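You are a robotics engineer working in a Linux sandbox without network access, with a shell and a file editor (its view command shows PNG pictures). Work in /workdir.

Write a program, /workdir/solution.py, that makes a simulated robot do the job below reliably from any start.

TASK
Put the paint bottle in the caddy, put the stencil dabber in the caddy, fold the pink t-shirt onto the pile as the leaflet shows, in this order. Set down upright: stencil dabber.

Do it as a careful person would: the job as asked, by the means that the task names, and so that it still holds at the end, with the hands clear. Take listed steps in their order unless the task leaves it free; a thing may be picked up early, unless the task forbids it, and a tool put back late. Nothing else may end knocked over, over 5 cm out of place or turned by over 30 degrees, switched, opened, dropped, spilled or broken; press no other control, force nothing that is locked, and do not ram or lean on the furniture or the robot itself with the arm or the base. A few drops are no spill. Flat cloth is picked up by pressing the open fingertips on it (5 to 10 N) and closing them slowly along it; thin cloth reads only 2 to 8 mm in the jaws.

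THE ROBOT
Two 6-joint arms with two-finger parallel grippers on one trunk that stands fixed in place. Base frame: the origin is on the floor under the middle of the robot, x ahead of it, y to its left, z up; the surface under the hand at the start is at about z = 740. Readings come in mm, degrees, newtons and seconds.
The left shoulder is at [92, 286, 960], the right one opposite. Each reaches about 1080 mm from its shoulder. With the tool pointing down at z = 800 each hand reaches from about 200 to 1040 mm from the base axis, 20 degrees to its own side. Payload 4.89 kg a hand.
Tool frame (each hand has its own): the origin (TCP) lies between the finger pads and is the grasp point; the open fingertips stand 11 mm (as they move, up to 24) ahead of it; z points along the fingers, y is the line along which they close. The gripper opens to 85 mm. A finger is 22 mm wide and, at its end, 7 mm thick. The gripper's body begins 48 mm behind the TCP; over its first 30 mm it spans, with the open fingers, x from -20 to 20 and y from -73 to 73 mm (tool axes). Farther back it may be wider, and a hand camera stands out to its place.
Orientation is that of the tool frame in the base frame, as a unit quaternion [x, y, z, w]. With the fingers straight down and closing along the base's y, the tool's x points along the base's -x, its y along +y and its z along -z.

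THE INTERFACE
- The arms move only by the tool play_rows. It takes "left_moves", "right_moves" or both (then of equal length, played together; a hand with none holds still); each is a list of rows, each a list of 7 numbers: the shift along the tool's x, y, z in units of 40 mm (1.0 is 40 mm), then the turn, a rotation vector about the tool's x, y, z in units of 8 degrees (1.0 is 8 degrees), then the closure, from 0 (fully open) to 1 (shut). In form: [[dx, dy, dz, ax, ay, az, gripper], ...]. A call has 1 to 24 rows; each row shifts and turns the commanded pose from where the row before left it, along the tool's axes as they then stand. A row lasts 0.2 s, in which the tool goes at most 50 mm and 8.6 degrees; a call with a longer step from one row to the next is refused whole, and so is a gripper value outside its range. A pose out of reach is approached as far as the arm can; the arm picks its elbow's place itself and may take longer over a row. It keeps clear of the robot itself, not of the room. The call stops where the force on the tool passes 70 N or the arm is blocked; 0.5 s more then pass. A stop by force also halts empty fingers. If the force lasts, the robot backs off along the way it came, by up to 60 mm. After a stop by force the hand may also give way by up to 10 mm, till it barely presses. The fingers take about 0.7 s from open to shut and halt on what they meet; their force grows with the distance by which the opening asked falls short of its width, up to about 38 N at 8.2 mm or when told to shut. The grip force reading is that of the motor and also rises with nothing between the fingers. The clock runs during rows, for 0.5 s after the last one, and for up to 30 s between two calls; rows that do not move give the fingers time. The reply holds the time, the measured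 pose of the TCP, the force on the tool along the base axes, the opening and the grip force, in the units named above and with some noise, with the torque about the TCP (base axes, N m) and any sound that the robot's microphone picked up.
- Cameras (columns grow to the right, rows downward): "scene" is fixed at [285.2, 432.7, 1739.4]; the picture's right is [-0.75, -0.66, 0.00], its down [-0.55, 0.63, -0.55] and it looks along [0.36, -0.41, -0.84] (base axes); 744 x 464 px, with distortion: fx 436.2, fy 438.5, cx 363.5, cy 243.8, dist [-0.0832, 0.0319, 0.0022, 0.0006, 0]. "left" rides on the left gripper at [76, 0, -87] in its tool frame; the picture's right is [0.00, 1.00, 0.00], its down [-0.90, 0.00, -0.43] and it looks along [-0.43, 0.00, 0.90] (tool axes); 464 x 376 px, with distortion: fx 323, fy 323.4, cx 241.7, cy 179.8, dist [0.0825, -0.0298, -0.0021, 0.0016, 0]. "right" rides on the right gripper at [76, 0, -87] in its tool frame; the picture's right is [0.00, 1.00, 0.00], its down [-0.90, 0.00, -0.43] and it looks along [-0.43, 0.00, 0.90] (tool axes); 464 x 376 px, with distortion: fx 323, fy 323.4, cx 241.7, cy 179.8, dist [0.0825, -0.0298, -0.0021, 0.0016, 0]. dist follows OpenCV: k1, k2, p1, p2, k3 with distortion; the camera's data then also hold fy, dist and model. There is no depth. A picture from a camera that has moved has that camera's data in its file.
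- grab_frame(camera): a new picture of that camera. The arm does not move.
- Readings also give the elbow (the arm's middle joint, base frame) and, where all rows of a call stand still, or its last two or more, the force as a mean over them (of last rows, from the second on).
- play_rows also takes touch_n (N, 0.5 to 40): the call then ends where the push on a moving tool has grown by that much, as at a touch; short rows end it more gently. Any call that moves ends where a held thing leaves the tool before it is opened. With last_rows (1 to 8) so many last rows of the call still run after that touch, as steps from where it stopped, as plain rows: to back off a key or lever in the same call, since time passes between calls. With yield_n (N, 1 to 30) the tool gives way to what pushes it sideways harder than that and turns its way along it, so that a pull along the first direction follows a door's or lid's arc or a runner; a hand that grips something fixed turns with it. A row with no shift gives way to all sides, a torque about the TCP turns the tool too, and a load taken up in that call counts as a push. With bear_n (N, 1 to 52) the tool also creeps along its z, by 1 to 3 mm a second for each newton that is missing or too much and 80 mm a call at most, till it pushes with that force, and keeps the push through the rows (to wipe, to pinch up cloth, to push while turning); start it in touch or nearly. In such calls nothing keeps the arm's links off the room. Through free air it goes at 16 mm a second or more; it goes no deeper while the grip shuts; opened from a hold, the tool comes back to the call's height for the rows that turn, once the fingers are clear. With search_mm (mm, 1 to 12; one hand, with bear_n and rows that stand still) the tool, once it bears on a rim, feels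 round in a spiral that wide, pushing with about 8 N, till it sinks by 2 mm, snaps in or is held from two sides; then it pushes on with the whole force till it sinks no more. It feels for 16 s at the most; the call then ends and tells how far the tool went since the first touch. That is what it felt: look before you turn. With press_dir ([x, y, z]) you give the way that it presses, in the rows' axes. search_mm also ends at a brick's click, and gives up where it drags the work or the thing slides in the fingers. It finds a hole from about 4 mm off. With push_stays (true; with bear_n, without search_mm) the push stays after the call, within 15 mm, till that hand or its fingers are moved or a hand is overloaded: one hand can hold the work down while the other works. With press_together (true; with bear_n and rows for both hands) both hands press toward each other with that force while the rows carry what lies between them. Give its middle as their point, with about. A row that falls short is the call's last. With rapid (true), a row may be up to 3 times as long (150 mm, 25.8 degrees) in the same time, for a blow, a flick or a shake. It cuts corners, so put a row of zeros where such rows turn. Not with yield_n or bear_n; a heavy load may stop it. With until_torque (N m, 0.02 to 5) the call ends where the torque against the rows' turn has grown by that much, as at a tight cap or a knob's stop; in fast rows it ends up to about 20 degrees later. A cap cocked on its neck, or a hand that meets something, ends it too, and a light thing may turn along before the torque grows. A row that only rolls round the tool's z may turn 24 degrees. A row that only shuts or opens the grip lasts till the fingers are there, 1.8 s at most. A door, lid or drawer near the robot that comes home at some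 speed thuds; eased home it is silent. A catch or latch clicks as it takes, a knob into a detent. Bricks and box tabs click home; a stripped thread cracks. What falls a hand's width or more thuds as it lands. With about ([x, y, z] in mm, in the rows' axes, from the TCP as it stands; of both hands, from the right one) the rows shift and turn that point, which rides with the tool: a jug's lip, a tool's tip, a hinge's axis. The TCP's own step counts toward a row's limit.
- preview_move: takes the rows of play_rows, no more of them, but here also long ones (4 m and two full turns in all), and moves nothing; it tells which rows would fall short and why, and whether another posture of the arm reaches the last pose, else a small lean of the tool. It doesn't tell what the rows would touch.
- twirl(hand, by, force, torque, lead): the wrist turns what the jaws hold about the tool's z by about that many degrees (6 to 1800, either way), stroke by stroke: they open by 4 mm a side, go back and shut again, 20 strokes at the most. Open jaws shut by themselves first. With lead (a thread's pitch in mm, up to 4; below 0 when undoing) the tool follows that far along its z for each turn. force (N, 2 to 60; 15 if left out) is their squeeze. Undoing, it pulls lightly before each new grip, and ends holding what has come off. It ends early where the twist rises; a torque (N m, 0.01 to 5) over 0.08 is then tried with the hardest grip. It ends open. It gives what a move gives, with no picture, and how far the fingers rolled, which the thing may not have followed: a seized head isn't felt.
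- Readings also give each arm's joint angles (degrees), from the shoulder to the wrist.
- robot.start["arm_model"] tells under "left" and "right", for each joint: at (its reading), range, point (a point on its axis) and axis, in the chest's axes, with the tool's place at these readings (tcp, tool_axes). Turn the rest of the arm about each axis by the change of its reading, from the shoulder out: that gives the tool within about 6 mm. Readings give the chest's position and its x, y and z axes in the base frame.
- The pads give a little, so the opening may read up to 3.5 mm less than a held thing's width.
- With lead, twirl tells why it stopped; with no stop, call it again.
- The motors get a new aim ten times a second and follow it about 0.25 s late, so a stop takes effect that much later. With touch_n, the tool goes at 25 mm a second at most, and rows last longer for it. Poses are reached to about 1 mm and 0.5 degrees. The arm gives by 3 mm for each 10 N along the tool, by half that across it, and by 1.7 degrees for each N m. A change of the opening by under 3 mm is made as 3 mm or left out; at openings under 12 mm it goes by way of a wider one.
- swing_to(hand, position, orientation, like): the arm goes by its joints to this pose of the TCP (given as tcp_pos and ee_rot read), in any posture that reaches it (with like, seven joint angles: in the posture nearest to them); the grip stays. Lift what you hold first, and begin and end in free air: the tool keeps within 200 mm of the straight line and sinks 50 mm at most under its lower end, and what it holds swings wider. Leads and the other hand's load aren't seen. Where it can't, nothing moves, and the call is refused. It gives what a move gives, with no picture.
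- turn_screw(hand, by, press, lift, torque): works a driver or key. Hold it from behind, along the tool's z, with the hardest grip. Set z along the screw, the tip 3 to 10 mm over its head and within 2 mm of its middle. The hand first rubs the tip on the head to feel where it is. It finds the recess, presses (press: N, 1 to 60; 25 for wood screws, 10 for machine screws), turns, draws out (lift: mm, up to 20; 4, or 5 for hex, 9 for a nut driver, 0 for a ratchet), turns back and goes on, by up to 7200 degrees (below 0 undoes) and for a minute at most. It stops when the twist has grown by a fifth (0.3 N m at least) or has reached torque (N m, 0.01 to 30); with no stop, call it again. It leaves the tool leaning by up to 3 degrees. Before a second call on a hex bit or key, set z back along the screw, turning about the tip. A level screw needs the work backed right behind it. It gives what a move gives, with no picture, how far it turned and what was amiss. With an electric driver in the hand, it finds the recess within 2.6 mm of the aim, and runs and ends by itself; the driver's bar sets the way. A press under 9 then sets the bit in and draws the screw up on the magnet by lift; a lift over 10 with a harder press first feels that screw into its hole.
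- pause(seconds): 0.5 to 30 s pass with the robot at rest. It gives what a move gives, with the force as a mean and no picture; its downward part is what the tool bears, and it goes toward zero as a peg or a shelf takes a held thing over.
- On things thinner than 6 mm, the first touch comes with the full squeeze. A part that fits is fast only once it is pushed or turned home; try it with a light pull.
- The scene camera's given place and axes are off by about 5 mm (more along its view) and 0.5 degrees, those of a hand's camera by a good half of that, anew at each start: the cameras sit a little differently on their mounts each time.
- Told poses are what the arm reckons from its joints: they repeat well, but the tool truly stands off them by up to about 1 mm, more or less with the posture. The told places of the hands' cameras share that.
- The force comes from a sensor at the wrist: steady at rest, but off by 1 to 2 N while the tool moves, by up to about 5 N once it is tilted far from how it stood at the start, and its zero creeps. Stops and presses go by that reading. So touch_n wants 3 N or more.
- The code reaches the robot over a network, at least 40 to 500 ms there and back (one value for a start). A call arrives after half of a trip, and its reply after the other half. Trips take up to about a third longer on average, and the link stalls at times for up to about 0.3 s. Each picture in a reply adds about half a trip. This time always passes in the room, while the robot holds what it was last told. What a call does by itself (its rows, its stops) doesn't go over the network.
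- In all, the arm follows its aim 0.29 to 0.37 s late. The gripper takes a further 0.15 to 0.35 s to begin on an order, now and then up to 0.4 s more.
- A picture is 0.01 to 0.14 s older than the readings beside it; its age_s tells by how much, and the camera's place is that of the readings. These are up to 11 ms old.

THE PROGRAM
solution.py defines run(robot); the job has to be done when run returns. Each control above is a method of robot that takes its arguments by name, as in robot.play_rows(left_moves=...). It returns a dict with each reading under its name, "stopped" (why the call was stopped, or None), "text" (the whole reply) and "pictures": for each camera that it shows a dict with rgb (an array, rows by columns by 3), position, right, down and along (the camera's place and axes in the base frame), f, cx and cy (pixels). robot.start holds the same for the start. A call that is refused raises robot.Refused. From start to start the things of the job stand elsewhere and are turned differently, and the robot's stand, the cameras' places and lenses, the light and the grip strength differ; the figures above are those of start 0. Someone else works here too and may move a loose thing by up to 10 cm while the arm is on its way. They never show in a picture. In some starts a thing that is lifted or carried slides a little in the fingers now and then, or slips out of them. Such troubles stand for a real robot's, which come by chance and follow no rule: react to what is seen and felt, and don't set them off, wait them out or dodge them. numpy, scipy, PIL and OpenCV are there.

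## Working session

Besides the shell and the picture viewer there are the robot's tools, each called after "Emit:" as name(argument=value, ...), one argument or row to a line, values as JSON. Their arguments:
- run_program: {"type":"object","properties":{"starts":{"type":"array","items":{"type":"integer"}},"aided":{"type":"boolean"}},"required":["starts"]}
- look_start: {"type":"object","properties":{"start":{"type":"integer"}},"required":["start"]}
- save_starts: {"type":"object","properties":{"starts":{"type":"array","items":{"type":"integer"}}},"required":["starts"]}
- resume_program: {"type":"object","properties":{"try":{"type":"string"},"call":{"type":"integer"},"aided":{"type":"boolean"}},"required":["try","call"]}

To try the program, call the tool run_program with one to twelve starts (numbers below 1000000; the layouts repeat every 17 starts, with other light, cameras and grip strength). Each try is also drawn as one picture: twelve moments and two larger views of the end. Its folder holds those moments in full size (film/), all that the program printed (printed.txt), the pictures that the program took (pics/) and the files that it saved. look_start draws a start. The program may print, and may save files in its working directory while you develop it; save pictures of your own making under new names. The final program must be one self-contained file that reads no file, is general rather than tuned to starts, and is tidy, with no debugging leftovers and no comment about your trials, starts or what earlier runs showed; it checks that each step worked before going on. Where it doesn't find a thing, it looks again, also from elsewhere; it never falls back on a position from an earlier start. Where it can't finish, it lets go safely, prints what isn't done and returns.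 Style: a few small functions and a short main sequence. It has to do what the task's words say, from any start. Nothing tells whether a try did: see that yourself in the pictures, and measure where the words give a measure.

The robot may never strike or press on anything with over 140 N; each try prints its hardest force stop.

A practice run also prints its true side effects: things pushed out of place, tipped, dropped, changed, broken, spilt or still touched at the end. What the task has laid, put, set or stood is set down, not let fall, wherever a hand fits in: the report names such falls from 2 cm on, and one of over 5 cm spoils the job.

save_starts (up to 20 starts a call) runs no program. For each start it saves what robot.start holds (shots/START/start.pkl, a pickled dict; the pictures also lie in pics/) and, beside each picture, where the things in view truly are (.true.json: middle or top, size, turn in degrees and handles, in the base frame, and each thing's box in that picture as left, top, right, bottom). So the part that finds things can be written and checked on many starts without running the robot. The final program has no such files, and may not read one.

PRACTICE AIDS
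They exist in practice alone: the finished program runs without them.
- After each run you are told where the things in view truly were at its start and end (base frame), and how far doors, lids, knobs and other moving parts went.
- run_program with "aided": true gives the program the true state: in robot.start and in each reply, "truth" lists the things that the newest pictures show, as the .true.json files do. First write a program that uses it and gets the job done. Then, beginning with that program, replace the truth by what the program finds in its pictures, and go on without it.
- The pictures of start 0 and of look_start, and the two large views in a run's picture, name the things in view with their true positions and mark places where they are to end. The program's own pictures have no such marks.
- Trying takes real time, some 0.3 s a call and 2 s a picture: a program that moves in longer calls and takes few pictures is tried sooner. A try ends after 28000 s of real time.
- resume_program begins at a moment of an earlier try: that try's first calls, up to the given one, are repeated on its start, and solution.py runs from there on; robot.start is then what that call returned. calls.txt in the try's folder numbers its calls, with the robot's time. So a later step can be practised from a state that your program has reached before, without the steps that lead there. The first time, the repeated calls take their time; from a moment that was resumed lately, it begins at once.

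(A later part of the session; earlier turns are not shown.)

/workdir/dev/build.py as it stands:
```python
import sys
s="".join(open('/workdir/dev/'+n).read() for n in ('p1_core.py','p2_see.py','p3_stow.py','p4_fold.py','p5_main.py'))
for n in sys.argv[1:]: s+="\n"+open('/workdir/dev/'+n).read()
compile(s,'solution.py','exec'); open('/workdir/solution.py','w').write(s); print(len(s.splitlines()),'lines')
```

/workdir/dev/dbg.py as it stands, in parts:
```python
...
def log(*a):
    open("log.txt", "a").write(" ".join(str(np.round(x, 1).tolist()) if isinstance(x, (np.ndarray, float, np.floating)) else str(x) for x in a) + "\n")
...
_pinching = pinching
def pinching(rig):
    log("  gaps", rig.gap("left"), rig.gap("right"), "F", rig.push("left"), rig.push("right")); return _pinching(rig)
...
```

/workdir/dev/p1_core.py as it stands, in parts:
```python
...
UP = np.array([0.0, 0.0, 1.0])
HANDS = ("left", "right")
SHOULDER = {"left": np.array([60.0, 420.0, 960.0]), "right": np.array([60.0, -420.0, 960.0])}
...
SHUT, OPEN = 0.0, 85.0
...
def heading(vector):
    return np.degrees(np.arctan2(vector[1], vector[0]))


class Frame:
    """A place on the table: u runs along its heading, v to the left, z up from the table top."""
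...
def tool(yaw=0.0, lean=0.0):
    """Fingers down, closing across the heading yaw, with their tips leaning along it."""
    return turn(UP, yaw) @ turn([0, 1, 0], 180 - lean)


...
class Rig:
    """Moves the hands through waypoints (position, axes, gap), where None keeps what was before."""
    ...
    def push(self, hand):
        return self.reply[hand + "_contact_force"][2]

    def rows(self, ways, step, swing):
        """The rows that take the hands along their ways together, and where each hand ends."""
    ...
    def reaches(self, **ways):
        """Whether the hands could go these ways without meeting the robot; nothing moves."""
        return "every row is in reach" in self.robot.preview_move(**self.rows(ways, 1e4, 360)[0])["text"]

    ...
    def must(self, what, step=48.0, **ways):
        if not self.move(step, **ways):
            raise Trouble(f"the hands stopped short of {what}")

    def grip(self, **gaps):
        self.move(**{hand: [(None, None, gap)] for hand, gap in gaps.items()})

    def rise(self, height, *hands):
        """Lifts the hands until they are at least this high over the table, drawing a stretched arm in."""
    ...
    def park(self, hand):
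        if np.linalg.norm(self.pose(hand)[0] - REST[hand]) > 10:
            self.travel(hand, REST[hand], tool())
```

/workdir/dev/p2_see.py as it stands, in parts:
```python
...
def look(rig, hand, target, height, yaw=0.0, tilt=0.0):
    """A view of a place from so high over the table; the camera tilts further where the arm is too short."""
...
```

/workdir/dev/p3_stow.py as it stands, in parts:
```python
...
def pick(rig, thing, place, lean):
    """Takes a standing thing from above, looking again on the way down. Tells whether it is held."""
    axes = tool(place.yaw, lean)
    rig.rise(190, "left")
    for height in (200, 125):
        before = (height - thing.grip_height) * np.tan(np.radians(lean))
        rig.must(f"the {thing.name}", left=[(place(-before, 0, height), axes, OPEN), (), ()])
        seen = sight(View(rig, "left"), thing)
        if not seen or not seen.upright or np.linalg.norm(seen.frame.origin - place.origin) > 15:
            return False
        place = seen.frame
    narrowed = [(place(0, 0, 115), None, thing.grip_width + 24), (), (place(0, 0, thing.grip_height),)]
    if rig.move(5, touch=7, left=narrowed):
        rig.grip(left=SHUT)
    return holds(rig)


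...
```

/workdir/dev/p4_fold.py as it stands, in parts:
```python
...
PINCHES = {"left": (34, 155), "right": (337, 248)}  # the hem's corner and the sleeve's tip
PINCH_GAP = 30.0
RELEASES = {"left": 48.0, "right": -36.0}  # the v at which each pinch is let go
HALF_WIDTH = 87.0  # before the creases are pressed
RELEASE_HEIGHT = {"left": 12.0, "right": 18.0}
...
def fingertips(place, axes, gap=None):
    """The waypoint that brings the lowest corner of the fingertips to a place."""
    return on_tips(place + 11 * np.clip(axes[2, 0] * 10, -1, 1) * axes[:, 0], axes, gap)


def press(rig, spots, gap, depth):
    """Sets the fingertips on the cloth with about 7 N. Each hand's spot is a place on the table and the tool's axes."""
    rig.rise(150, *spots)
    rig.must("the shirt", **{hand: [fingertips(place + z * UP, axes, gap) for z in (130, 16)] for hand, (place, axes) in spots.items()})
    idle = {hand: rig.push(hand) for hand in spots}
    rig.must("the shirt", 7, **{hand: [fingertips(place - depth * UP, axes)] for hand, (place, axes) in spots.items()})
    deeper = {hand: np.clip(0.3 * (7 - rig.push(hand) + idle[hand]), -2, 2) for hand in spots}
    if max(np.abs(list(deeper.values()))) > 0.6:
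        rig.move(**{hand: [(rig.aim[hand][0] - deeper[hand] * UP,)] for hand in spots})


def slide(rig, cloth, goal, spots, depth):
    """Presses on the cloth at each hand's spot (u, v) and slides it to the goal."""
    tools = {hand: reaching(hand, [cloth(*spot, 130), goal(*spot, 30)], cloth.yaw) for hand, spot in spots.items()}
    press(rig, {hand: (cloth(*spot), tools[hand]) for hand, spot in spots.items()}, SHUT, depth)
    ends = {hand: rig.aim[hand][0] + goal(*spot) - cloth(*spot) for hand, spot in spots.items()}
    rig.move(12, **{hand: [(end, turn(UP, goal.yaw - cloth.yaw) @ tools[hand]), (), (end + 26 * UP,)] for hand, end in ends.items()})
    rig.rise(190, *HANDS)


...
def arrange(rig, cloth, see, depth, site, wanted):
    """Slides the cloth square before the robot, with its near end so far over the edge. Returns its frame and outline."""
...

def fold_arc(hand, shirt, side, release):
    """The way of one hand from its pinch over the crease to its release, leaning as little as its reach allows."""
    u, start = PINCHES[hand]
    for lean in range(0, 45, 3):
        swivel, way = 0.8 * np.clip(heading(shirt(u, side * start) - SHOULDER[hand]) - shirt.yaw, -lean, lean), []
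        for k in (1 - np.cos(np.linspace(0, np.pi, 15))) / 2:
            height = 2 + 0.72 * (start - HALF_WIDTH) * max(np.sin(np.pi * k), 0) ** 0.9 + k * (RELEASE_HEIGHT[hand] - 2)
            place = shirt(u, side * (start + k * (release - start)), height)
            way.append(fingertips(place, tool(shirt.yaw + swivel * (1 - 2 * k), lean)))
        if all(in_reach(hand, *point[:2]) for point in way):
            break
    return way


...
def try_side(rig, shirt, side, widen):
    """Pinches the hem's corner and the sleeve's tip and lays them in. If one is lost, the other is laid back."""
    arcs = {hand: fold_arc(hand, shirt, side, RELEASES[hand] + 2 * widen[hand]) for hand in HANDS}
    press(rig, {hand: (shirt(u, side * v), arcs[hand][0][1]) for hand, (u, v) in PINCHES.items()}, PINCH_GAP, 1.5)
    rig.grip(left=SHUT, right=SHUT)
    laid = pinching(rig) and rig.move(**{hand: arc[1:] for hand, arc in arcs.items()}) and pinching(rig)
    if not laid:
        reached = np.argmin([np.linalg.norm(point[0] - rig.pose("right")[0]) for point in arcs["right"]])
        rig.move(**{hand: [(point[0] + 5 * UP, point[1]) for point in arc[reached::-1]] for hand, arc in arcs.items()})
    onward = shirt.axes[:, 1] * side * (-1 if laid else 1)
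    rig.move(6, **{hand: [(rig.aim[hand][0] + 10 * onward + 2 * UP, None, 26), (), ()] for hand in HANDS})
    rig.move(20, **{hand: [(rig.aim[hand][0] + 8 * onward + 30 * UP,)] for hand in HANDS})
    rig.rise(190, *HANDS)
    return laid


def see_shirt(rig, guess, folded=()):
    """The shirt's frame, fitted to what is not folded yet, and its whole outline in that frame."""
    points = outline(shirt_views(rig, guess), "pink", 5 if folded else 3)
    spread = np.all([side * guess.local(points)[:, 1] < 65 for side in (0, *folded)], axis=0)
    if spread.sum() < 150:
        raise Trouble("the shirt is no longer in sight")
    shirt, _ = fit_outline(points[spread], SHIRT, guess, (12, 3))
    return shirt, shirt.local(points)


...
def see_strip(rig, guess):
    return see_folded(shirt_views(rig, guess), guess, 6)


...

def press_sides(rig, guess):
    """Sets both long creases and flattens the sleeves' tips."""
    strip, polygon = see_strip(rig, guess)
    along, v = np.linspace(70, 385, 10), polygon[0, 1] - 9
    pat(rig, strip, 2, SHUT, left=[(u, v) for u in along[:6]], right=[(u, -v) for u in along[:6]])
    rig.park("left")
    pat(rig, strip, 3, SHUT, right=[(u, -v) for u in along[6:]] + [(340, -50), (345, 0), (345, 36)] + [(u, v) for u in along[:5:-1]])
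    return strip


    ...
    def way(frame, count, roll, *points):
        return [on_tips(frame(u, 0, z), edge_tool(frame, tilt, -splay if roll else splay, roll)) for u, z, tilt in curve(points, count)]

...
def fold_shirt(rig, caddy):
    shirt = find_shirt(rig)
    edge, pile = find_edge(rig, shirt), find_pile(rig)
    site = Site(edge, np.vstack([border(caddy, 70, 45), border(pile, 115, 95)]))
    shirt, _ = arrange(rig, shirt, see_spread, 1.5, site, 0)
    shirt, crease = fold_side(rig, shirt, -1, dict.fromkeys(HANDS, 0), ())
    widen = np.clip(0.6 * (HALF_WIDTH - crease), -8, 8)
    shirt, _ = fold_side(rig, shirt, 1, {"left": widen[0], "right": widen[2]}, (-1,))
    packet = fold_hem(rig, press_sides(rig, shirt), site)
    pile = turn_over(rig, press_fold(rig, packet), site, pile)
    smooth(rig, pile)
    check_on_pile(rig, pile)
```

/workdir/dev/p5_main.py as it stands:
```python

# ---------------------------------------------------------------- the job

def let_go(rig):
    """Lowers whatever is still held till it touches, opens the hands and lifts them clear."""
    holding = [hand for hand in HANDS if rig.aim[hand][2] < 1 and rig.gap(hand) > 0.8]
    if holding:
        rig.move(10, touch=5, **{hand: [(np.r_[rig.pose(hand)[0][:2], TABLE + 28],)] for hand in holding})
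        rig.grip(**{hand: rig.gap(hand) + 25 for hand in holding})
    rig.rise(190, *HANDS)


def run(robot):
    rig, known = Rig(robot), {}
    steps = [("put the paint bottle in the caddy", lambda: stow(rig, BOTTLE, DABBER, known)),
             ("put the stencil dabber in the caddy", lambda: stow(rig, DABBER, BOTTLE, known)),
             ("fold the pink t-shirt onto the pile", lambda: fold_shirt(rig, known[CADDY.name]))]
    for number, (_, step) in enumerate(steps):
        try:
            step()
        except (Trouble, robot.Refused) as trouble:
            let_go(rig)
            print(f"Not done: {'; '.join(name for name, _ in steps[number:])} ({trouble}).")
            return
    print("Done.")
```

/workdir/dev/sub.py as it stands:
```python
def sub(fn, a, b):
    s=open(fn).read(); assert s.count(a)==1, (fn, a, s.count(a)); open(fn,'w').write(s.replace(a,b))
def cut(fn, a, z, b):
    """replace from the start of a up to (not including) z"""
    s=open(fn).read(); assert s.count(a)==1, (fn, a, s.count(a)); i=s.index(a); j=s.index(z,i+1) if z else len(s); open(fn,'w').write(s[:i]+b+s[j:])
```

View /tmp/m.png

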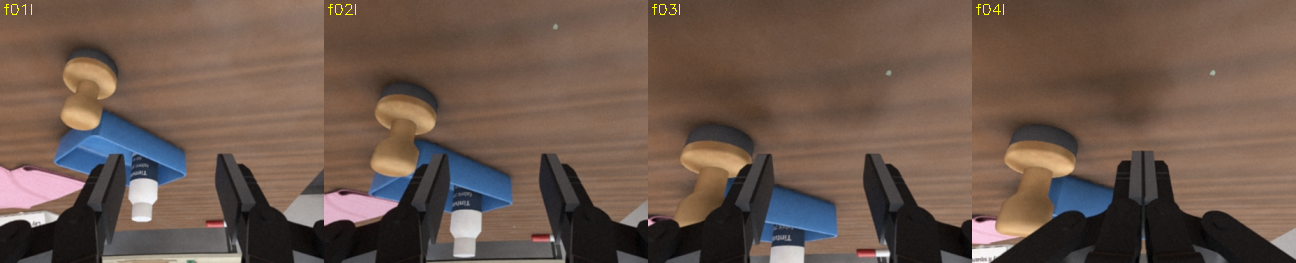

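```bash
cd /workdir/dev; python3 - <<'EOF'
from sub import *
sub('p3_stow.py','''    for height in (200, 125):
        before = (height - thing.grip_height) * np.tan(np.radians(lean))''','''    for height in (200, 113):
        before = (height - 95) * np.tan(np.radians(lean))''')
sub('p3_stow.py','place(0, 0, 115), None, thing.grip_width + 24','place(0, 0, 113), None, thing.grip_width + 24')
sub('p4_fold.py','SHIRT, guess, (12, 3))','SHIRT, guess, (12, 3) if folded else (60, 12, 3))')
EOF
python3 build.py dbg.py
```

```text
1085 lines
```

Emit:
run_program(
  starts=[0,5,7,9,10,14,15,16],
  aided=true,
)

```text
start 0: the program ran to its end; ended at 401 s after 234 calls; force stops 0; side effects: none; picture: runs/032_start0/film.png
truly, at the start (base frame, mm): paint bottle middle [562.0, 117.0, 782.0], turned -47.0 degrees; caddy top [738.0, 243.0, 744.0], turned -56.0 degrees; stencil dabber middle [591.0, 323.0, 768.0], turned 76.0 degrees; pink t-shirt middle [752.0, -125.0, 742.0], its own corners (two of the hem, then the upper outer ends) [[526.0, -298.0, 742.0], [516.0, 35.0, 742.0], [859.0, 130.0, 743.0], [874.0, -374.0, 743.0]], the middle of its top edge [955.0, -119.0, 742.0], 100% lying open; caddy middle [738.0, 243.0, 757.0], turned -56.0 degrees
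truly, at the end (base frame, mm): paint bottle middle [763.0, 262.0, 786.0], turned -28.0 degrees; caddy top [738.0, 243.0, 744.0], turned -56.0 degrees; stencil dabber middle [712.0, 229.0, 772.0], turned 110.0 degrees; pink t-shirt middle [680.0, -558.0, 794.0], its own corners (two of the hem, then the upper outer ends) [[755.0, -477.0, 788.0], [786.0, -539.0, 789.0], [673.0, -487.0, 797.0], [742.0, -599.0, 802.0]], the middle of its top edge [781.0, -506.0, 783.0], 26% lying open; folded green t-shirt middle [691.0, -555.0, 771.0], turned -61.0 degrees; folded green t-shirt middle [694.0, -567.0, 750.0], turned -64.0 degrees
Done.

start 5: the program ran to its end; ended at 506 s after 245 calls; force stops 0; side effects: none; picture: runs/032_start5/film.png
truly, at the start (base frame, mm): paint bottle middle [565.0, 165.0, 782.0], turned -171.0 degrees; caddy top [704.0, 136.0, 744.0], turned 44.0 degrees; stencil dabber middle [630.0, -24.0, 768.0], turned -109.0 degrees; pink t-shirt middle [776.0, -230.0, 742.0], its own corners (two of the hem, then the upper outer ends) [[544.0, -397.0, 742.0], [545.0, -64.0, 742.0], [891.0, 22.0, 743.0], [891.0, -483.0, 743.0]], the middle of its top edge [979.0, -230.0, 742.0], 100% lying open; caddy middle [704.0, 136.0, 757.0], turned 44.0 degrees; folded green t-shirt middle [760.0, -617.0, 771.0], turned -69.0 degrees
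truly, at the end (base frame, mm): paint bottle middle [681.0, 158.0, 786.0], turned 174.0 degrees; caddy top [704.0, 136.0, 744.0], turned 44.0 degrees; stencil dabber middle [724.0, 113.0, 772.0], turned -96.0 degrees; pink t-shirt middle [754.0, -624.0, 795.0], its own corners (two of the hem, then the upper outer ends) [[838.0, -545.0, 790.0], [841.0, -617.0, 783.0], [746.0, -555.0, 788.0], [799.0, -674.0, 793.0]], the middle of its top edge [851.0, -590.0, 783.0], 25% lying open; folded green t-shirt middle [760.0, -617.0, 771.0], turned -69.0 degrees; folded green t-shirt middle [762.0, -623.0, 750.0], turned -72.0 degrees
solution.py:1008: RuntimeWarning: invalid value encountered in arccos
  _wrap("fold_arc", lambda r, h, s, side, rel: log("  arc", h, "release", rel, "lean", np.degrees(np.arccos(-r[0][1][2, 2]))))
Done.

start 7: the program ran to its end; ended at 433 s after 243 calls; force stops 0; side effects: none; picture: runs/032_start7/film.png
truly, at the start (base frame, mm): paint bottle middle [570.0, 210.0, 782.0], turned -40.0 degrees; caddy top [840.0, 239.0, 744.0], turned -105.0 degrees; stencil dabber middle [679.0, 189.0, 768.0], turned -140.0 degrees; pink t-shirt middle [754.0, -140.0, 742.0], its own corners (two of the hem, then the upper outer ends) [[530.0, -316.0, 742.0], [516.0, 17.0, 742.0], [856.0, 116.0, 744.0], [879.0, -387.0, 743.0]], the middle of its top edge [957.0, -131.0, 742.0], 100% lying open; caddy middle [840.0, 239.0, 757.0], turned -105.0 degrees
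truly, at the end (base frame, mm): paint bottle middle [869.0, 231.0, 786.0], turned -30.0 degrees; caddy top [840.0, 239.0, 744.0], turned -105.0 degrees; stencil dabber middle [809.0, 247.0, 772.0], turned -171.0 degrees; pink t-shirt middle [734.0, -527.0, 795.0], its own corners (two of the hem, then the upper outer ends) [[842.0, -495.0, 788.0], [846.0, -588.0, 790.0], [765.0, -465.0, 795.0], [758.0, -596.0, 799.0]], the middle of its top edge [843.0, -545.0, 783.0], 26% lying open; folded green t-shirt middle [743.0, -524.0, 771.0], turned -92.0 degrees; folded green t-shirt middle [742.0, -535.0, 750.0], turned -95.0 degrees
Done.

start 9: the program ran to its end; ended at 480 s after 268 calls; force stops 0; side effects: none; picture: runs/032_start9/film.png
truly, at the start (base frame, mm): paint bottle middle [610.0, 96.0, 782.0], turned -133.0 degrees; caddy top [734.0, 216.0, 744.0], turned -60.0 degrees; stencil dabber middle [546.0, 195.0, 768.0], turned -60.0 degrees; pink t-shirt middle [637.0, -120.0, 742.0], its own corners (two of the hem, then the upper outer ends) [[408.0, -290.0, 742.0], [403.0, 43.0, 742.0], [748.0, 134.0, 742.0], [755.0, -371.0, 743.0]], the middle of its top edge [840.0, -117.0, 742.0], 100% lying open; caddy middle [734.0, 216.0, 757.0], turned -60.0 degrees
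truly, at the end (base frame, mm): paint bottle middle [758.0, 234.0, 786.0], turned -178.0 degrees; caddy top [734.0, 216.0, 744.0], turned -60.0 degrees; stencil dabber middle [705.0, 203.0, 772.0], turned -94.0 degrees; pink t-shirt middle [632.0, -519.0, 794.0], its own corners (two of the hem, then the upper outer ends) [[746.0, -490.0, 786.0], [731.0, -563.0, 791.0], [661.0, -456.0, 791.0], [656.0, -585.0, 797.0]], the middle of its top edge [743.0, -533.0, 783.0], 26% lying open; folded green t-shirt middle [640.0, -522.0, 771.0], turned -100.0 degrees; folded green t-shirt middle [637.0, -535.0, 750.0], turned -103.0 degrees
Done.

start 10: the program ran to its end; ended at 427 s after 234 calls; force stops 0; side effects: none; picture: runs/032_start10/film.png
truly, at the start (base frame, mm): paint bottle middle [563.0, 127.0, 782.0], turned 119.0 degrees; caddy top [783.0, 219.0, 744.0], turned -65.0 degrees; stencil dabber middle [622.0, 68.0, 768.0], turned -89.0 degrees; pink t-shirt middle [776.0, -130.0, 742.0], its own corners (two of the hem, then the upper outer ends) [[544.0, -297.0, 742.0], [545.0, 36.0, 742.0], [891.0, 122.0, 743.0], [891.0, -383.0, 743.0]], the middle of its top edge [979.0, -130.0, 742.0], 100% lying open; caddy middle [783.0, 219.0, 757.0], turned -65.0 degrees
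truly, at the end (base frame, mm): paint bottle middle [811.0, 232.0, 786.0], turned 150.0 degrees; caddy top [783.0, 219.0, 744.0], turned -65.0 degrees; stencil dabber middle [754.0, 207.0, 772.0], turned -74.0 degrees; pink t-shirt middle [789.0, -557.0, 794.0], its own corners (two of the hem, then the upper outer ends) [[883.0, -485.0, 788.0], [904.0, -577.0, 787.0], [796.0, -490.0, 791.0], [824.0, -611.0, 796.0]], the middle of its top edge [899.0, -538.0, 783.0], 27% lying open; folded green t-shirt middle [798.0, -553.0, 771.0], turned -76.0 degrees; folded green t-shirt middle [800.0, -555.0, 750.0], turned -79.0 degrees
Done.

start 14: the program ran to its end; ended at 631 s after 336 calls; force stops 0; side effects: none; picture: runs/032_start14/film.png
truly, at the start (base frame, mm): paint bottle middle [590.0, 193.0, 782.0], turned 23.0 degrees; caddy top [786.0, 160.0, 744.0], turned -80.0 degrees; stencil dabber middle [590.0, 97.0, 768.0], turned -157.0 degrees; pink t-shirt middle [775.0, -248.0, 742.0], its own corners (two of the hem, then the upper outer ends) [[544.0, -416.0, 742.0], [543.0, -83.0, 742.0], [889.0, 5.0, 743.0], [891.0, -500.0, 743.0]], the middle of its top edge [978.0, -247.0, 742.0], 100% lying open; caddy middle [786.0, 160.0, 757.0], turned -80.0 degrees
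truly, at the end (base frame, mm): paint bottle middle [817.0, 165.0, 786.0], turned -138.0 degrees; caddy top [786.0, 160.0, 744.0], turned -80.0 degrees; stencil dabber middle [754.0, 157.0, 772.0], turned -146.0 degrees; pink t-shirt middle [743.0, -683.0, 795.0], its own corners (two of the hem, then the upper outer ends) [[849.0, -615.0, 792.0], [850.0, -731.0, 791.0], [773.0, -619.0, 792.0], [771.0, -752.0, 794.0]], the middle of its top edge [853.0, -690.0, 786.0], 27% lying open; folded green t-shirt middle [750.0, -681.0, 771.0], turned -89.0 degrees; folded green t-shirt middle [750.0, -690.0, 750.0], turned -91.0 degrees
Done.

start 15: the program ran to its end; ended at 164 s after 114 calls; force stops 0; side effects: none; picture: runs/032_start15/film.png
truly, at the start (base frame, mm): paint bottle middle [683.0, 88.0, 782.0], turned 102.0 degrees; caddy top [881.0, 116.0, 744.0], turned -57.0 degrees; stencil dabber middle [548.0, 73.0, 768.0], turned 51.0 degrees; pink t-shirt middle [776.0, -230.0, 742.0], its own corners (two of the hem, then the upper outer ends) [[544.0, -397.0, 742.0], [545.0, -64.0, 742.0], [891.0, 22.0, 743.0], [891.0, -483.0, 743.0]], the middle of its top edge [979.0, -230.0, 742.0], 100% lying open; caddy middle [881.0, 116.0, 757.0], turned -57.0 degrees
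truly, at the end (base frame, mm): paint bottle middle [907.0, 134.0, 786.0], turned 111.0 degrees; caddy top [881.0, 116.0, 744.0], turned -57.0 degrees; stencil dabber middle [856.0, 99.0, 772.0], turned 64.0 degrees; pink t-shirt middle [771.0, -230.0, 742.0], its own corners (two of the hem, then the upper outer ends) [[539.0, -396.0, 742.0], [540.0, -63.0, 742.0], [887.0, 21.0, 743.0], [886.0, -483.0, 742.0]], the middle of its top edge [973.0, -231.0, 742.0], 100% lying open; folded green t-shirt middle [725.0, -678.0, 771.0], turned -104.0 degrees; folded green t-shirt middle [721.0, -688.0, 750.0], turned -107.0 degrees; leaflet middle [1134.0, -242.0, 873.0], turned -87.0 degrees
Not done: fold the pink t-shirt onto the pile (the hands stopped short of the shirt).

start 16: the program ran to its end; ended at 423 s after 250 calls; force stops 0; side effects: none; picture: runs/032_start16/film.png
truly, at the start (base frame, mm): paint bottle middle [738.0, 209.0, 782.0], turned 51.0 degrees; caddy top [880.0, 299.0, 744.0], turned -43.0 degrees; stencil dabber middle [617.0, 258.0, 768.0], turned -5.0 degrees; pink t-shirt middle [840.0, -117.0, 742.0], its own corners (two of the hem, then the upper outer ends) [[613.0, -289.0, 742.0], [605.0, 44.0, 742.0], [949.0, 138.0, 743.0], [961.0, -367.0, 743.0]], the middle of its top edge [1043.0, -112.0, 742.0], 100% lying open; folded green t-shirt middle [817.0, -545.0, 771.0], turned -80.0 degrees; folded green t-shirt middle [819.0, -547.0, 750.0], turned -83.0 degrees
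truly, at the end (base frame, mm): paint bottle middle [898.0, 323.0, 786.0], turned 3.0 degrees; caddy top [880.0, 299.0, 744.0], turned -43.0 degrees; stencil dabber middle [855.0, 280.0, 772.0], turned -1.0 degrees; pink t-shirt middle [810.0, -544.0, 793.0], its own corners (two of the hem, then the upper outer ends) [[912.0, -493.0, 786.0], [919.0, -562.0, 791.0], [816.0, -473.0, 792.0], [850.0, -605.0, 801.0]], the middle of its top edge [923.0, -529.0, 783.0], 26% lying open; folded green t-shirt middle [817.0, -545.0, 771.0], turned -80.0 degrees; folded green t-shirt middle [819.0, -547.0, 750.0], turned -83.0 degrees
solution.py:1008: RuntimeWarning: invalid value encountered in arccos
  _wrap("fold_arc", lambda r, h, s, side, rel: log("  arc", h, "release", rel, "lean", np.degrees(np.arccos(-r[0][1][2, 2]))))
Done.
```

```bash
cd /workdir; sed -i 's/ -e "tilt"//' dev/S; dev/S 032 0.8
```

```text
== 0
[take_end (42,3) hang 21] c168 gaps 4.5 4.8
[take_end (42,3) hang 29] c207 gaps 85.1 4.5
  RESULT centre [0.0,2.9] yaw -0.2 size 232.7 170.5 range [[-116.4,115.1],[-81.9,87.8]] own [[95,36,48],[93,-28,51],[19,70,60],[29,-59,65],[107,-1,43]] top 79
  RESULT centre [-0.4,3.3] yaw 0.2 size 230.1 171.4 range [[-115.4,112.6],[-81.7,89.3]] own [[96,37,48],[92,-32,49],[20,69,57],[24,-62,62],[104,-1,43]] top 73
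  cloth [469.9,-140.8] 0.9 size 222.2 183.9 own [[203,-23,4],[207,24,4],[119,-67,17],[125,65,7],[211,-2,2]] top 29
== 10
[take_end (42,3) hang 20] c169 gaps 4.4 4.4
[take_end (42,3) hang 30] c207 gaps 85.2 4.0
  RESULT centre [1.1,-2.7] yaw -0.9 size 227.7 180.3 range [[-112.4,114.0],[-93.1,86.9]] own [[102,48,50],[100,-48,48],[15,62,55],[17,-62,57],[104,-9,43]] top 76
  RESULT centre [0.2,-2.3] yaw -0.7 size 227.9 181.4 range [[-113.8,113.5],[-93.1,87.9]] own [[102,45,48],[100,-49,47],[16,62,51],[14,-62,56],[104,-10,43]] top 71
  cloth [470.5,-134.9] 0.6 size 225.1 191.7 own [[209,-28,5],[209,29,4],[120,-59,17],[118,58,11],[213,0,2]] top 33
== 14
  !! call 21 stopped in row 5 (left hand): the held thing left the tool; the commanded pose is now the measured one ['stopped in row 5 (left hand): the held thing left the tool; the commanded pose is now the measured one
[take_end (42,3) hang 20] c270 gaps 3.5 4.5
[take_end (42,3) hang 30] c309 gaps 85.1 4.5
  RESULT centre [6.2,-3.3] yaw -1.0 size 234.7 174.0 range [[-111.1,120.5],[-90.2,84.8]] own [[104,62,55],[102,-49,53],[28,62,55],[22,-68,54],[106,-11,47]] top 81
  RESULT centre [1.3,-5.0] yaw 1.1 size 234.8 178.4 range [[-115.1,118.3],[-92.9,85.3]] own [[103,64,52],[100,-52,51],[27,62,52],[20,-71,54],[104,-11,46]] top 70
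  cloth [470.3,-130.2] -0.2 size 224.1 185.9 own [[206,-29,6],[207,24,4],[126,-63,15],[121,66,9],[214,5,2]] top 29
== 15
  !! call 113 None ['left hand : row 15 (row 15: the arm would meet the other arm; short by 16.0 mm and 0.0 degrees)'] [555.0,-280.0,917.0] [870.0,-449.0,917.0]
  !! call 114 None ['left hand : row 1 (row 1: the arm would meet the other arm; short by 10.0 mm and 0.0 degrees)'] [555.0,-279.0,920.0] [870.0,-449.0,930.0]
PRINT Not done: fold the pink t-shirt onto the pile (the hands stopped short of the shirt).
== 16
[take_end (42,3) hang 22] c181 gaps 4.8 4.1
[take_end (42,3) hang 29] c223 gaps 85.3 4.8
  RESULT centre [4.9,3.4] yaw 0.9 size 228.4 175.6 range [[-109.2,117.6],[-85.3,89.5]] own [[103,38,47],[101,-31,51],[11,73,54],[28,-61,64],[111,-1,43]] top 78
  RESULT centre [2.6,2.1] yaw 0.0 size 227.0 176.2 range [[-110.9,116.1],[-85.8,89.8]] own [[104,35,46],[99,-34,51],[13,71,52],[24,-65,61],[109,-2,43]] top 70
  cloth [522.1,-128.9] -0.6 size 224.2 187.1 own [[211,-28,4],[209,26,4],[114,-69,16],[123,64,9],[211,-7,2]] top 30
== 5
[take_end (42,3) hang 20] c178 gaps 4.2 4.6
[take_end (42,3) hang 31] c218 gaps 85.1 4.6
  RESULT centre [0.3,-4.8] yaw -0.0 size 228.2 171.3 range [[-113.8,113.4],[-90.2,80.7]] own [[99,39,47],[78,-29,43],[11,61,48],[18,-65,52],[94,-7,43]] top 85
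  RESULT centre [-1.4,-5.1] yaw -0.0 size 232.2 172.1 range [[-117.5,113.9],[-91.0,80.8]] own [[100,39,50],[77,-30,43],[11,62,48],[17,-68,53],[96,-8,43]] top 76
  cloth [468.2,-144.2] 0.3 size 223.1 188.8 own [[203,-29,4],[210,28,4],[115,-65,18],[123,62,9],[213,1,2]] top 32
== 7
[take_end (42,3) hang 19] c177 gaps 4.8 4.1
[take_end (42,3) hang 28] c216 gaps 85.3 5.2
  RESULT centre [3.5,-3.5] yaw -2.5 size 234.4 179.6 range [[-113.7,118.1],[-92.1,89.4]] own [[100,34,49],[109,-56,52],[23,60,56],[22,-66,60],[100,-16,44]] top 76
  RESULT centre [1.7,-3.9] yaw -1.8 size 233.5 178.8 range [[-114.5,116.4],[-92.6,87.9]] own [[100,33,48],[107,-60,50],[22,61,55],[19,-70,59],[103,-17,43]] top 71
  cloth [470.2,-130.9] -0.3 size 221.5 190.4 own [[201,-27,4],[206,27,4],[117,-64,17],[125,62,5],[211,3,2]] top 29
== 9
[pick stencil dabber False lean 0] c56 gaps 85.1 85.1
[take_end (54,3) hang 22] c199 gaps 4.0 4.9
[take_end (46,-11) hang 30] c241 gaps 85.1 4.9
  RESULT centre [2.0,1.1] yaw 5.2 size 226.6 174.2 range [[-109.5,115.9],[-88.8,94.6]] own [[98,51,46],[99,-23,52],[9,69,51],[31,-57,63],[105,8,44]] top 83
  RESULT centre [2.5,2.1] yaw 4.7 size 226.5 173.9 range [[-110.5,115.6],[-89.3,95.1]] own [[100,51,46],[98,-23,51],[11,70,51],[28,-58,57],[105,9,43]] top 71
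  cloth [369.2,-127.9] 1.9 size 221.5 185.4 own [[210,-42,6],[211,27,4],[120,-54,16],[120,61,13],[210,5,2]] top 30
```

View /tmp/m.png

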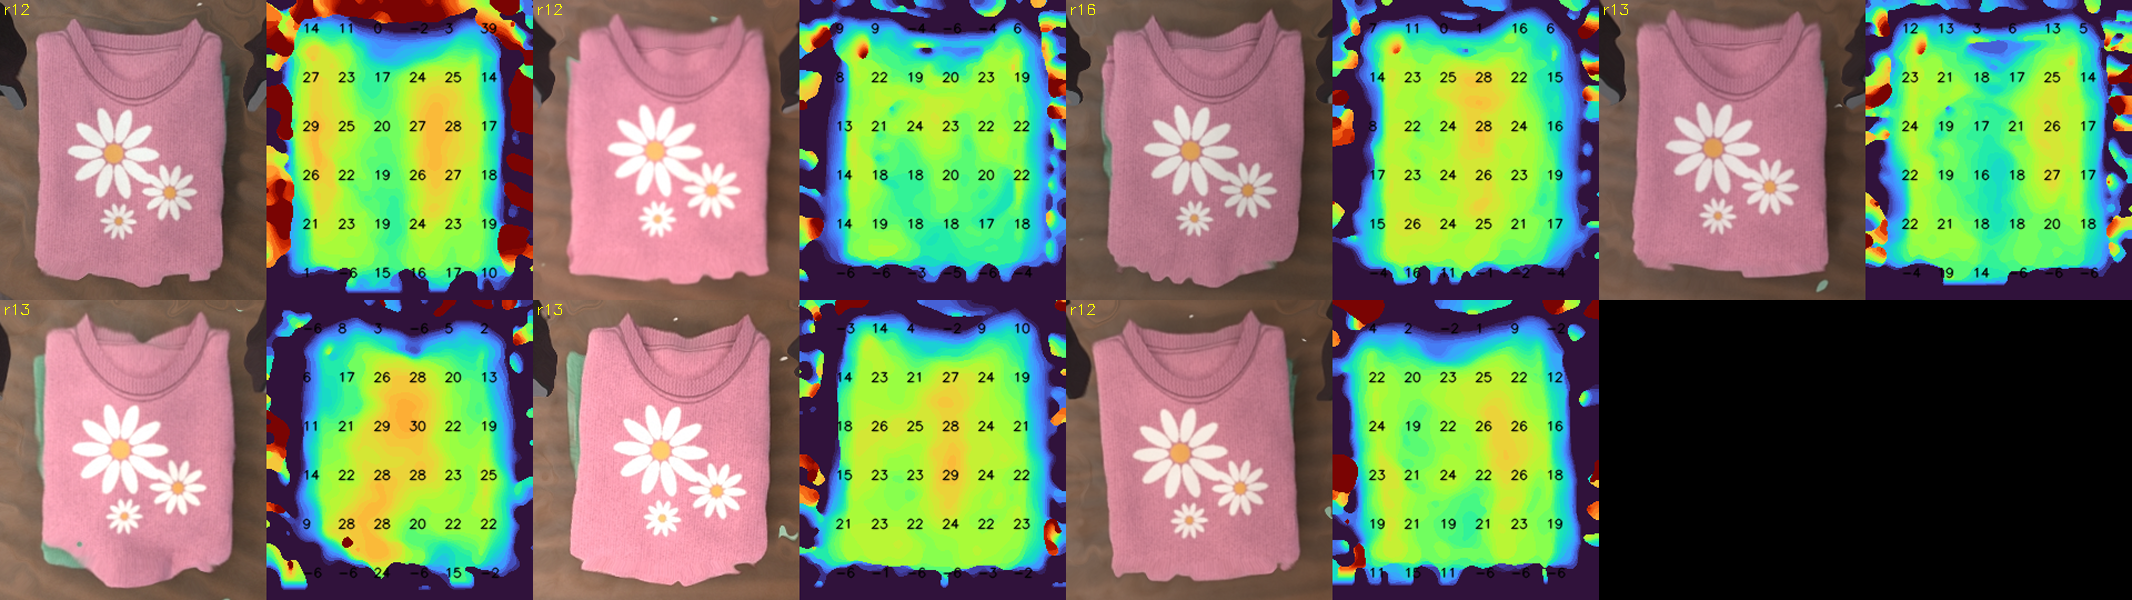

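```bash
cd /workdir/dev; ./L 032 15 | cut -c1-200; grep -e arc -e "slide by" ../runs/032_start{5,14}/log.txt | cut -d: -f2 | tr '\n' ';'; cat > v4.py <<'EOF'
import re
def arc2(hand, shirt, side, release, lean, sw):
    u, start = PINCHES[hand]; way = []
    swivel = sw * np.clip(heading(shirt(u, side * start) - SHOULDER[hand]) - shirt.yaw, -lean, lean)
    for k in (1 - np.cos(np.linspace(0, np.pi, 8))) / 2:
        height = 2 + 0.72 * (start - HALF_WIDTH) * max(np.sin(np.pi * k), 0) ** 0.9 + k * (RELEASE_HEIGHT[hand] - 2)
        way.append(fingertips(shirt(u, side * (start + k * (release - start)), height), tool(shirt.yaw + swivel * (1 - 2 * k), lean)))
    return way
def variant(r):
    rig = Rig(r); rig.park("right"); rig.park("left")
    for x in (500, 550):
        for y in (-190, -230, -270, -303):
            shirt = Frame([x, y]); R = fold_arc("right", shirt, -1, -36); R = R[::2]
            L0 = fold_arc("left", shirt, -1, 48); out = []
            for lean in (18, 24, 30, 36, 42, 48):
              for sw in (0.8, 1.1):
                L = arc2("left", shirt, -1, 48, lean, sw)
                ways = {h: [(a[0][0] + z * UP, a[0][1]) for z in (130, 60)] + a for h, a in (("left", L), ("right", R))}
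                ways["left"] = [(Frame([x, y + 150])(0, 0, 160), L[0][1])] + ways["left"]; ways["right"] = ways["right"][:1] + ways["right"]
                t = r.preview_move(**rig.rows(ways, 1e4, 360)[0])["text"]
                bad = re.findall(r"row (\d+): ([^;]*); short by ([\d.]+)", t)
                out.append(f"{lean}/{sw}:" + ("ok" if "every row is in reach" in t else ",".join(f"{a}{'m' if 'other' in b else 'r'}{float(c):.0f}" for a, b, c in bad) or t[:80]))
            log(x, y, "min lean", round(np.degrees(np.arccos(np.clip(-L0[0][1][2, 2], -1, 1)))), round(np.degrees(np.arccos(np.clip(-R[0][1][2, 2], -1, 1)))), *out)
    log(t)
EOF
sed -i 's/np.arccos(-r\[0\]\[1\]\[2, 2\])/np.arccos(min(1, -r[0][1][2, 2]))/' dbg.py; python3 build.py dbg.py v4.py
```

```text
== 15
[set_down] c28 | l [911,133,890] F=-0.9 gap=48.8 | r [520,-380,1059] F=-0.2 gap=85.1
[set_down] c67 | l [859,98,890] F=-1.4 gap=39.6 | r [520,-380,1059] F=0.0 gap=85.1
  edge [499.5,-230.4] -0.1
  shirt [544.5,-230.2] 0.0 ext [166.2,166.2,245.5] [166.2,166.0,245.2] own [[-1,-167,2],[1,166,2],[347,252,3],[346,-253,3],[434,0,2]] top 8
  slide by [-7.5,0.0] 0.0 to [537.0,-230.2]
  shirt [539.1,-229.9] -0.1 ext [166.3,165.9,245.8] [165.9,166.3,244.7] own [[0,-166,2],[1,167,2],[348,251,3],[347,-253,2],[434,-1,2]] top 7
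  !! call 113 None ['left hand : row 15 (row 15: the arm would meet the other arm; short by 16.0 mm and 0.0 degrees)'] [555.0,-280.0,917.0] [870.0,-449.0,917.0]
  !! call 114 None ['left hand : row 1 (row 1: the arm would meet the other arm; short by 10.0 mm and 0.0 degrees)'] [555.0,-279.0,920.0] [870.0,-449.0,930.0]
PRINT Not done: fold the pink t-shirt onto the pile (the hands stopped short of the shirt).
  slide by [0.1, 91.2] -0.0 to [544.6, -138.3];  slide by [-30.2, 0.0] 0.0 to [514.8, -139.8];  arc left release 48.0 lean 0.0;  arc right release -36.0 lean 0.0;  arc left release 52.2 lean nan;  arc right release -38.4 lean 12.0;  slide by [-35.8, -0.0] 0.0 to [476.7, -141.5];  slide by [-51.3, -0.8] 0.0 to [467.7, -140.8];  slide by [0.7, 99.6] -0.4 to [543.5, -149.9];  slide by [-10.8, -0.0] 0.0 to [532.8, -151.8];  slide by [-28.6, 0.1] 0.0 to [506.0, -151.9];  slide by [-7.8, 0.0] 0.0 to [500.2, -151.9];  arc left release 48.0 lean 0.0;  arc right release -36.0 lean 0.0;  arc left release 48.8 lean 0.0;  arc right release -37.6 lean 9.0;  slide by [-0.2, 22.3] 0.5 to [495.9, -130.0];  slide by [-18.5, 0.1] 0.0 to [477.3, -132.4];  slide by [-49.3, -0.0] 0.0 to [468.3, -129.4];1110 lines
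```

Emit:
run_program(
  starts=[15],
  aided=true,
)

```text
start 15: the program ran to its end; ended at 20 s after 98 calls; force stops 0; side effects: none; picture: runs/033_start15/film.png
truly, at the start (base frame, mm): paint bottle middle [683.0, 88.0, 782.0], turned 102.0 degrees; caddy top [881.0, 116.0, 744.0], turned -57.0 degrees; stencil dabber middle [548.0, 73.0, 768.0], turned 51.0 degrees; pink t-shirt middle [776.0, -230.0, 742.0], its own corners (two of the hem, then the upper outer ends) [[544.0, -397.0, 742.0], [545.0, -64.0, 742.0], [891.0, 22.0, 743.0], [891.0, -483.0, 743.0]], the middle of its top edge [979.0, -230.0, 742.0], 100% lying open; caddy middle [881.0, 116.0, 757.0], turned -57.0 degrees
truly, at the end (base frame, mm): paint bottle middle [683.0, 88.0, 782.0], turned 102.0 degrees; caddy top [881.0, 116.0, 744.0], turned -57.0 degrees; stencil dabber middle [548.0, 73.0, 768.0], turned 51.0 degrees; pink t-shirt middle [776.0, -230.0, 742.0], its own corners (two of the hem, then the upper outer ends) [[544.0, -397.0, 742.0], [545.0, -64.0, 742.0], [891.0, 22.0, 743.0], [891.0, -483.0, 743.0]], the middle of its top edge [979.0, -230.0, 742.0], 100% lying open
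```

```bash
cd /workdir; grep -v "  arc" runs/033_start15/log.txt | cut -c1-700
```

```text
500 -190 min lean 0 0 18/0.8:ok 18/1.1:ok 24/0.8:ok 24/1.1:ok 30/0.8:ok 30/1.1:ok 36/0.8:ok 36/1.1:ok 42/0.8:ok 42/1.1:ok 48/0.8:ok 48/1.1:ok
500 -230 min lean 12 0 18/0.8:2m70 18/1.1:ok 24/0.8:2m73 24/1.1:2m48 30/0.8:2m31 30/1.1:ok 36/0.8:ok 36/1.1:ok 42/0.8:ok 42/1.1:ok 48/0.8:ok 48/1.1:ok
500 -270 min lean 24 0 18/0.8:2m121,3m70 18/1.1:2m110,3m70 24/0.8:2m112,3m70 24/1.1:2m95,3m70 30/0.8:2m82 30/1.1:2m52 36/0.8:ok 36/1.1:ok 42/0.8:ok 42/1.1:11r4 48/0.8:ok 48/1.1:10r16
500 -303 min lean 33 0 18/0.8:2m156,3m69 18/1.1:2m145,3m70 24/0.8:2m143,3m70 24/1.1:2m126,3m70 30/0.8:2m112,3m70 30/1.1:2m89,3m70 36/0.8:2m55 36/1.1:10r5 42/0.8:ok 42/1.1:10r22 48/0.8:10r10 48/1.1:9r8
550 -190 min lean 9 0 18/0.8:2m63,3m70 18/1.1:2m46,3m66 24/0.8:2m71,3m70 24/1.1:2m51,3m60 30/0.8:2m59,3m70 30/1.1:2m27 36/0.8:2m29 36/1.1:ok 42/0.8:ok 42/1.1:ok 48/0.8:ok 48/1.1:ok
550 -230 min lean 21 0 18/0.8:2m105,3m69 18/1.1:2m92,3m70 24/0.8:2m106,3m69 24/1.1:2m85,3m70 30/0.8:2m89,3m70 30/1.1:2m63,3m70 36/0.8:2m58,3m70 36/1.1:2m20 42/0.8:2m14 42/1.1:ok 48/0.8:ok 48/1.1:10r4
550 -270 min lean 30 0 18/0.8:2m140,3m70 18/1.1:2m129,3m64 24/0.8:2m138,3m69 24/1.1:2m121,3m67 30/0.8:2m119,3m70 30/1.1:2m94,3m70 36/0.8:2m88,3m67 36/1.1:2m54,3m70 42/0.8:2m45,3m63 42/1.1:10r15 48/0.8:11r8 48/1.1:9r3
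550 -303 min lean 42 0 18/0.8:2m168,3m69 18/1.1:2m157,3m70 24/0.8:2m165,3m61 24/1.1:2m147,3m70 30/0.8:2m143,3m70 30/1.1:2m120,3m64 36/0.8:2m111,3m70 36/1.1:2m80,3m70 42/0.8:2m69,3m70 42/1.1:2m28 48/0.8:2m5 48/1.1:9r19
left hand would fall short: row 9, 10, 11 (row 9: joint 3 at its end (1 is at the shoulder); short by 19.0 mm and 18.0 degrees; no clear posture reaches the last pose from here)
```

```bash
cd /workdir/dev; python3 - <<'EOF'
from sub import *
cut('p4_fold.py','def press(rig','    deeper =','''def press(rig, ways, depth):
    """Follows ways that end with the fingertips hovering over the cloth, then presses on it with about 7 N."""
    rig.rise(150, *ways)
    rig.must("the shirt", **ways)
    idle = {hand: rig.push(hand) for hand in ways}
    rig.must("the shirt", 7, **{hand: [(way[-1][0] - (HOVER + depth) * UP,)] for hand, way in ways.items()})
''')
sub('p4_fold.py','idle[hand]), -2, 2) for hand in spots}','idle[hand]), -2, 2) for hand in ways}')
sub('p4_fold.py','deeper[hand] * UP,)] for hand in spots})','deeper[hand] * UP,)] for hand in ways})')
sub('p4_fold.py','press(rig, {hand: (cloth(*spot), tools[hand]) for hand, spot in spots.items()}, SHUT, depth)',
 'press(rig, {hand: [fingertips(cloth(*spot, z), tools[hand], SHUT) for z in (130, HOVER)] for hand, spot in spots.items()}, depth)')
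sub('p4_fold.py','PINCH_GAP = 30.0','PINCH_GAP, HOVER = 30.0, 16.0')
cut('p4_fold.py','def fold_arc','    u, start =','''def fold_arc(hand, shirt, side, release, least):
    """The way of one hand from its pinch over the crease to its release, leaning as little as its reach allows."""
''')
sub('p4_fold.py','''    for lean in range(0, 45, 3):
        swivel, way = 0.8 *''','''    for lean in range(least, 46, 3):
        swivel, way = 0.8 *''')
sub('p4_fold.py','''def pinching(rig)''','''def plan_side(rig, shirt, side, widen):
    """Each hand's way in and its arc. They come in low, and the left one leans as it must to pass under the right arm."""
    for lean in (0, 24, 33, 42):
        arcs = {hand: fold_arc(hand, shirt, side, RELEASES[hand] + 2 * widen[hand], lean * (hand == "left")) for hand in HANDS}
        ways = {hand: [(arc[k][0] + z * UP, arc[k][1], PINCH_GAP) for k, z in ((-1, 115), (7, 0), (0, HOVER + 10), (0, HOVER - 2))]
                for hand, arc in arcs.items()}
        if rig.reaches(**{hand: ways[hand] + [(point[0] + 20 * UP, point[1]) for point in arcs[hand][2::2]] for hand in HANDS}):
            break
    return ways, arcs


def pinching(rig)''')
cut('p4_fold.py','    arcs = {hand: fold_arc(hand, shirt, side, RELEASES[hand] + 2 * widen[hand]) for','    rig.grip(left=SHUT, right=SHUT)','''    ways, arcs = plan_side(rig, shirt, side, widen)
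    press(rig, ways, 1.5)
''')
sub('p4_fold.py','''def press_sides(rig, guess):
    """Sets both long creases and flattens the sleeves' tips."""
    strip, polygon = see_strip(rig, guess)''','''def press_sides(rig, guess, site):
    """Sets both long creases and flattens the sleeves' tips."""
    strip, polygon = arrange(rig, guess, see_strip, 0, site, 0)''')
sub('p4_fold.py','press_sides(rig, shirt)','press_sides(rig, shirt, site)')
sub('dbg.py','lambda r, h, s, side, rel:','lambda r, h, s, side, rel, least:')
EOF
cat > v4.py <<'EOF'
def variant(r):
    rig = Rig(r); rig.park("left"); look(rig, "right", (960, -230), 440, 0, 22)
    pm = r.preview_move
    def preview_move(**k):
        t = pm(**k); log("   ", t["text"].replace("\n", " ")[:150]); return t
    r.preview_move = preview_move
    for x, y in ((550, -130), (500, -230), (500, -303), (550, -190), (550, -230), (550, -270), (550, -303)):
        for side in (-1, 1):
            log(x, y, side); ways, arcs = plan_side(rig, Frame([x, y]), side, dict.fromkeys(HANDS, 0))
            log("    ->", [round(np.degrees(np.arccos(min(1, -a[0][1][2, 2])))) for a in arcs.values()])
EOF
python3 build.py dbg.py v4.py
```

```text
1107 lines
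```

Emit:
run_program(
  starts=[15],
  aided=true,
)

```text
start 15: the program ran to its end; ended at 10 s after 32 calls; force stops 0; side effects: none; picture: runs/034_start15/film.png
truly, at the start (base frame, mm): paint bottle middle [683.0, 88.0, 782.0], turned 102.0 degrees; caddy top [881.0, 116.0, 744.0], turned -57.0 degrees; stencil dabber middle [548.0, 73.0, 768.0], turned 51.0 degrees; pink t-shirt middle [776.0, -230.0, 742.0], its own corners (two of the hem, then the upper outer ends) [[544.0, -397.0, 742.0], [545.0, -64.0, 742.0], [891.0, 22.0, 743.0], [891.0, -483.0, 743.0]], the middle of its top edge [979.0, -230.0, 742.0], 100% lying open; caddy middle [881.0, 116.0, 757.0], turned -57.0 degrees
truly, at the end (base frame, mm): paint bottle middle [683.0, 88.0, 782.0], turned 102.0 degrees; caddy top [881.0, 116.0, 744.0], turned -57.0 degrees; stencil dabber middle [548.0, 73.0, 768.0], turned 51.0 degrees; pink t-shirt middle [776.0, -230.0, 742.0], its own corners (two of the hem, then the upper outer ends) [[544.0, -397.0, 742.0], [545.0, -64.0, 742.0], [891.0, 22.0, 743.0], [891.0, -483.0, 743.0]], the middle of its top edge [979.0, -230.0, 742.0], 100% lying open; leaflet middle [1134.0, -242.0, 873.0], turned -87.0 degrees
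```

```bash
cd /workdir; grep -v "  arc" runs/034_start15/log.txt | sed 's/every row is in reach.*/ok/; s/would fall short//' | tr '\n' ' ' | sed 's/ 5[05]0 -/\n&/g' | tr -s ' ' | cut -c1-700
```

```text
550 -130 -1 ok -> [0, 0]
 550 -130 1 ok -> [0, 21]
 500 -230 -1 ok -> [12, 0]
 500 -230 1 ok -> [0, 0]
 500 -303 -1 left hand : row 1 (row 1: the arm would meet the other arm; short by 240.0 mm and 13.0 degrees; another posture of the arm reaches the left hand : row 1 (row 1: the arm would meet the other arm; short by 240.0 mm and 13.0 degrees; another posture of the arm reaches the left hand : row 1 (row 1: the arm would meet the other arm; short by 240.0 mm and 13.0 degrees; another posture of the arm reaches the left hand : row 1, 11 (row 1: the arm would meet the other arm; short by 280.0 mm and 21.0 degrees; no clear posture reaches the last -> [45, 0]
 500 -303 1 ok -> [0, 0]
 550 -190 -1 left hand : row 1 (row 1: the arm would meet the other arm; short by 31.0 mm and 1.0 degrees; another posture of the arm reaches the l left hand : row 1 (row 1: the arm would meet the other arm; short by 125.0 mm and 5.0 degrees; another posture of the arm reaches the left hand : row 1 (row 1: the arm would meet the other arm; short by 176.0 mm and 11.0 degrees; another posture of the arm reaches the left hand : row 1 (row 1: the arm would meet the other arm; short by 210.0 mm and 17.0 degrees; another posture of the arm reaches the -> [42, 0]
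 550 -190 1 ok -> [0, 15]
 550 -230 -1 left hand : row 1 (row 1: the arm would meet the other arm; short by 114.0 mm and 5.0 degrees; another posture of the arm reaches the left hand : row 1 (row 1: the arm would meet the other arm; short by 151.0 mm and 6.0 degrees; another posture of the arm reaches the left hand : row 1 (row 1: the arm would meet the other arm; short by 201.0 mm and 12.0 degrees; another posture of the arm reaches the left hand : row 1 (row 1: the arm would meet the other arm; short by 234.0 mm and 18.0 degrees; another posture of the arm reaches the -> [42, 0]
 550 -230 1 ok -> [0, 9]
 550 -270 -1 left hand : row 1 (row 1: the arm would meet the other arm; short by 216.0 mm and 11.0 degrees; another posture of the arm reaches the left hand : row 1 (row 1: the arm would meet the other arm; short by 216.0 mm and 11.0 degrees; another posture of the arm reaches the left hand : row 1 (row 1: the arm would meet the other arm; short by 229.0 mm and 13.0 degrees; another posture of the arm reaches the left hand : row 1 (row 1: the arm would meet the other arm; short by 260.0 mm and 20.0 degrees; another posture of the arm reaches the -> [45, 0]
 550 -270 1 ok -> [0, 3]
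 550 -303 -1 left hand : row 1, 2, 9, 10, 11 (row 1: the arm would meet the other arm; short by 295.0 mm and 21.0 degrees; no clear posture reaches left hand : row 1, 2, 9, 10, 11 (row 1: the arm would meet the other arm; short by 295.0 mm and 21.0 degrees; no clear posture reaches left hand : row 1, 2, 9, 10, 11 (row 1: the arm would meet the other arm; short by 295.0 mm and 21.0 degrees; no clear posture reaches left hand : row 1, 2, 9, 10, 11 (row 1: the arm would meet the other arm; short by 295.0 mm and 21.0 degrees; no clear posture reaches -> [45, 0]
 550 -303 1 ok -> [0, 0] 
```

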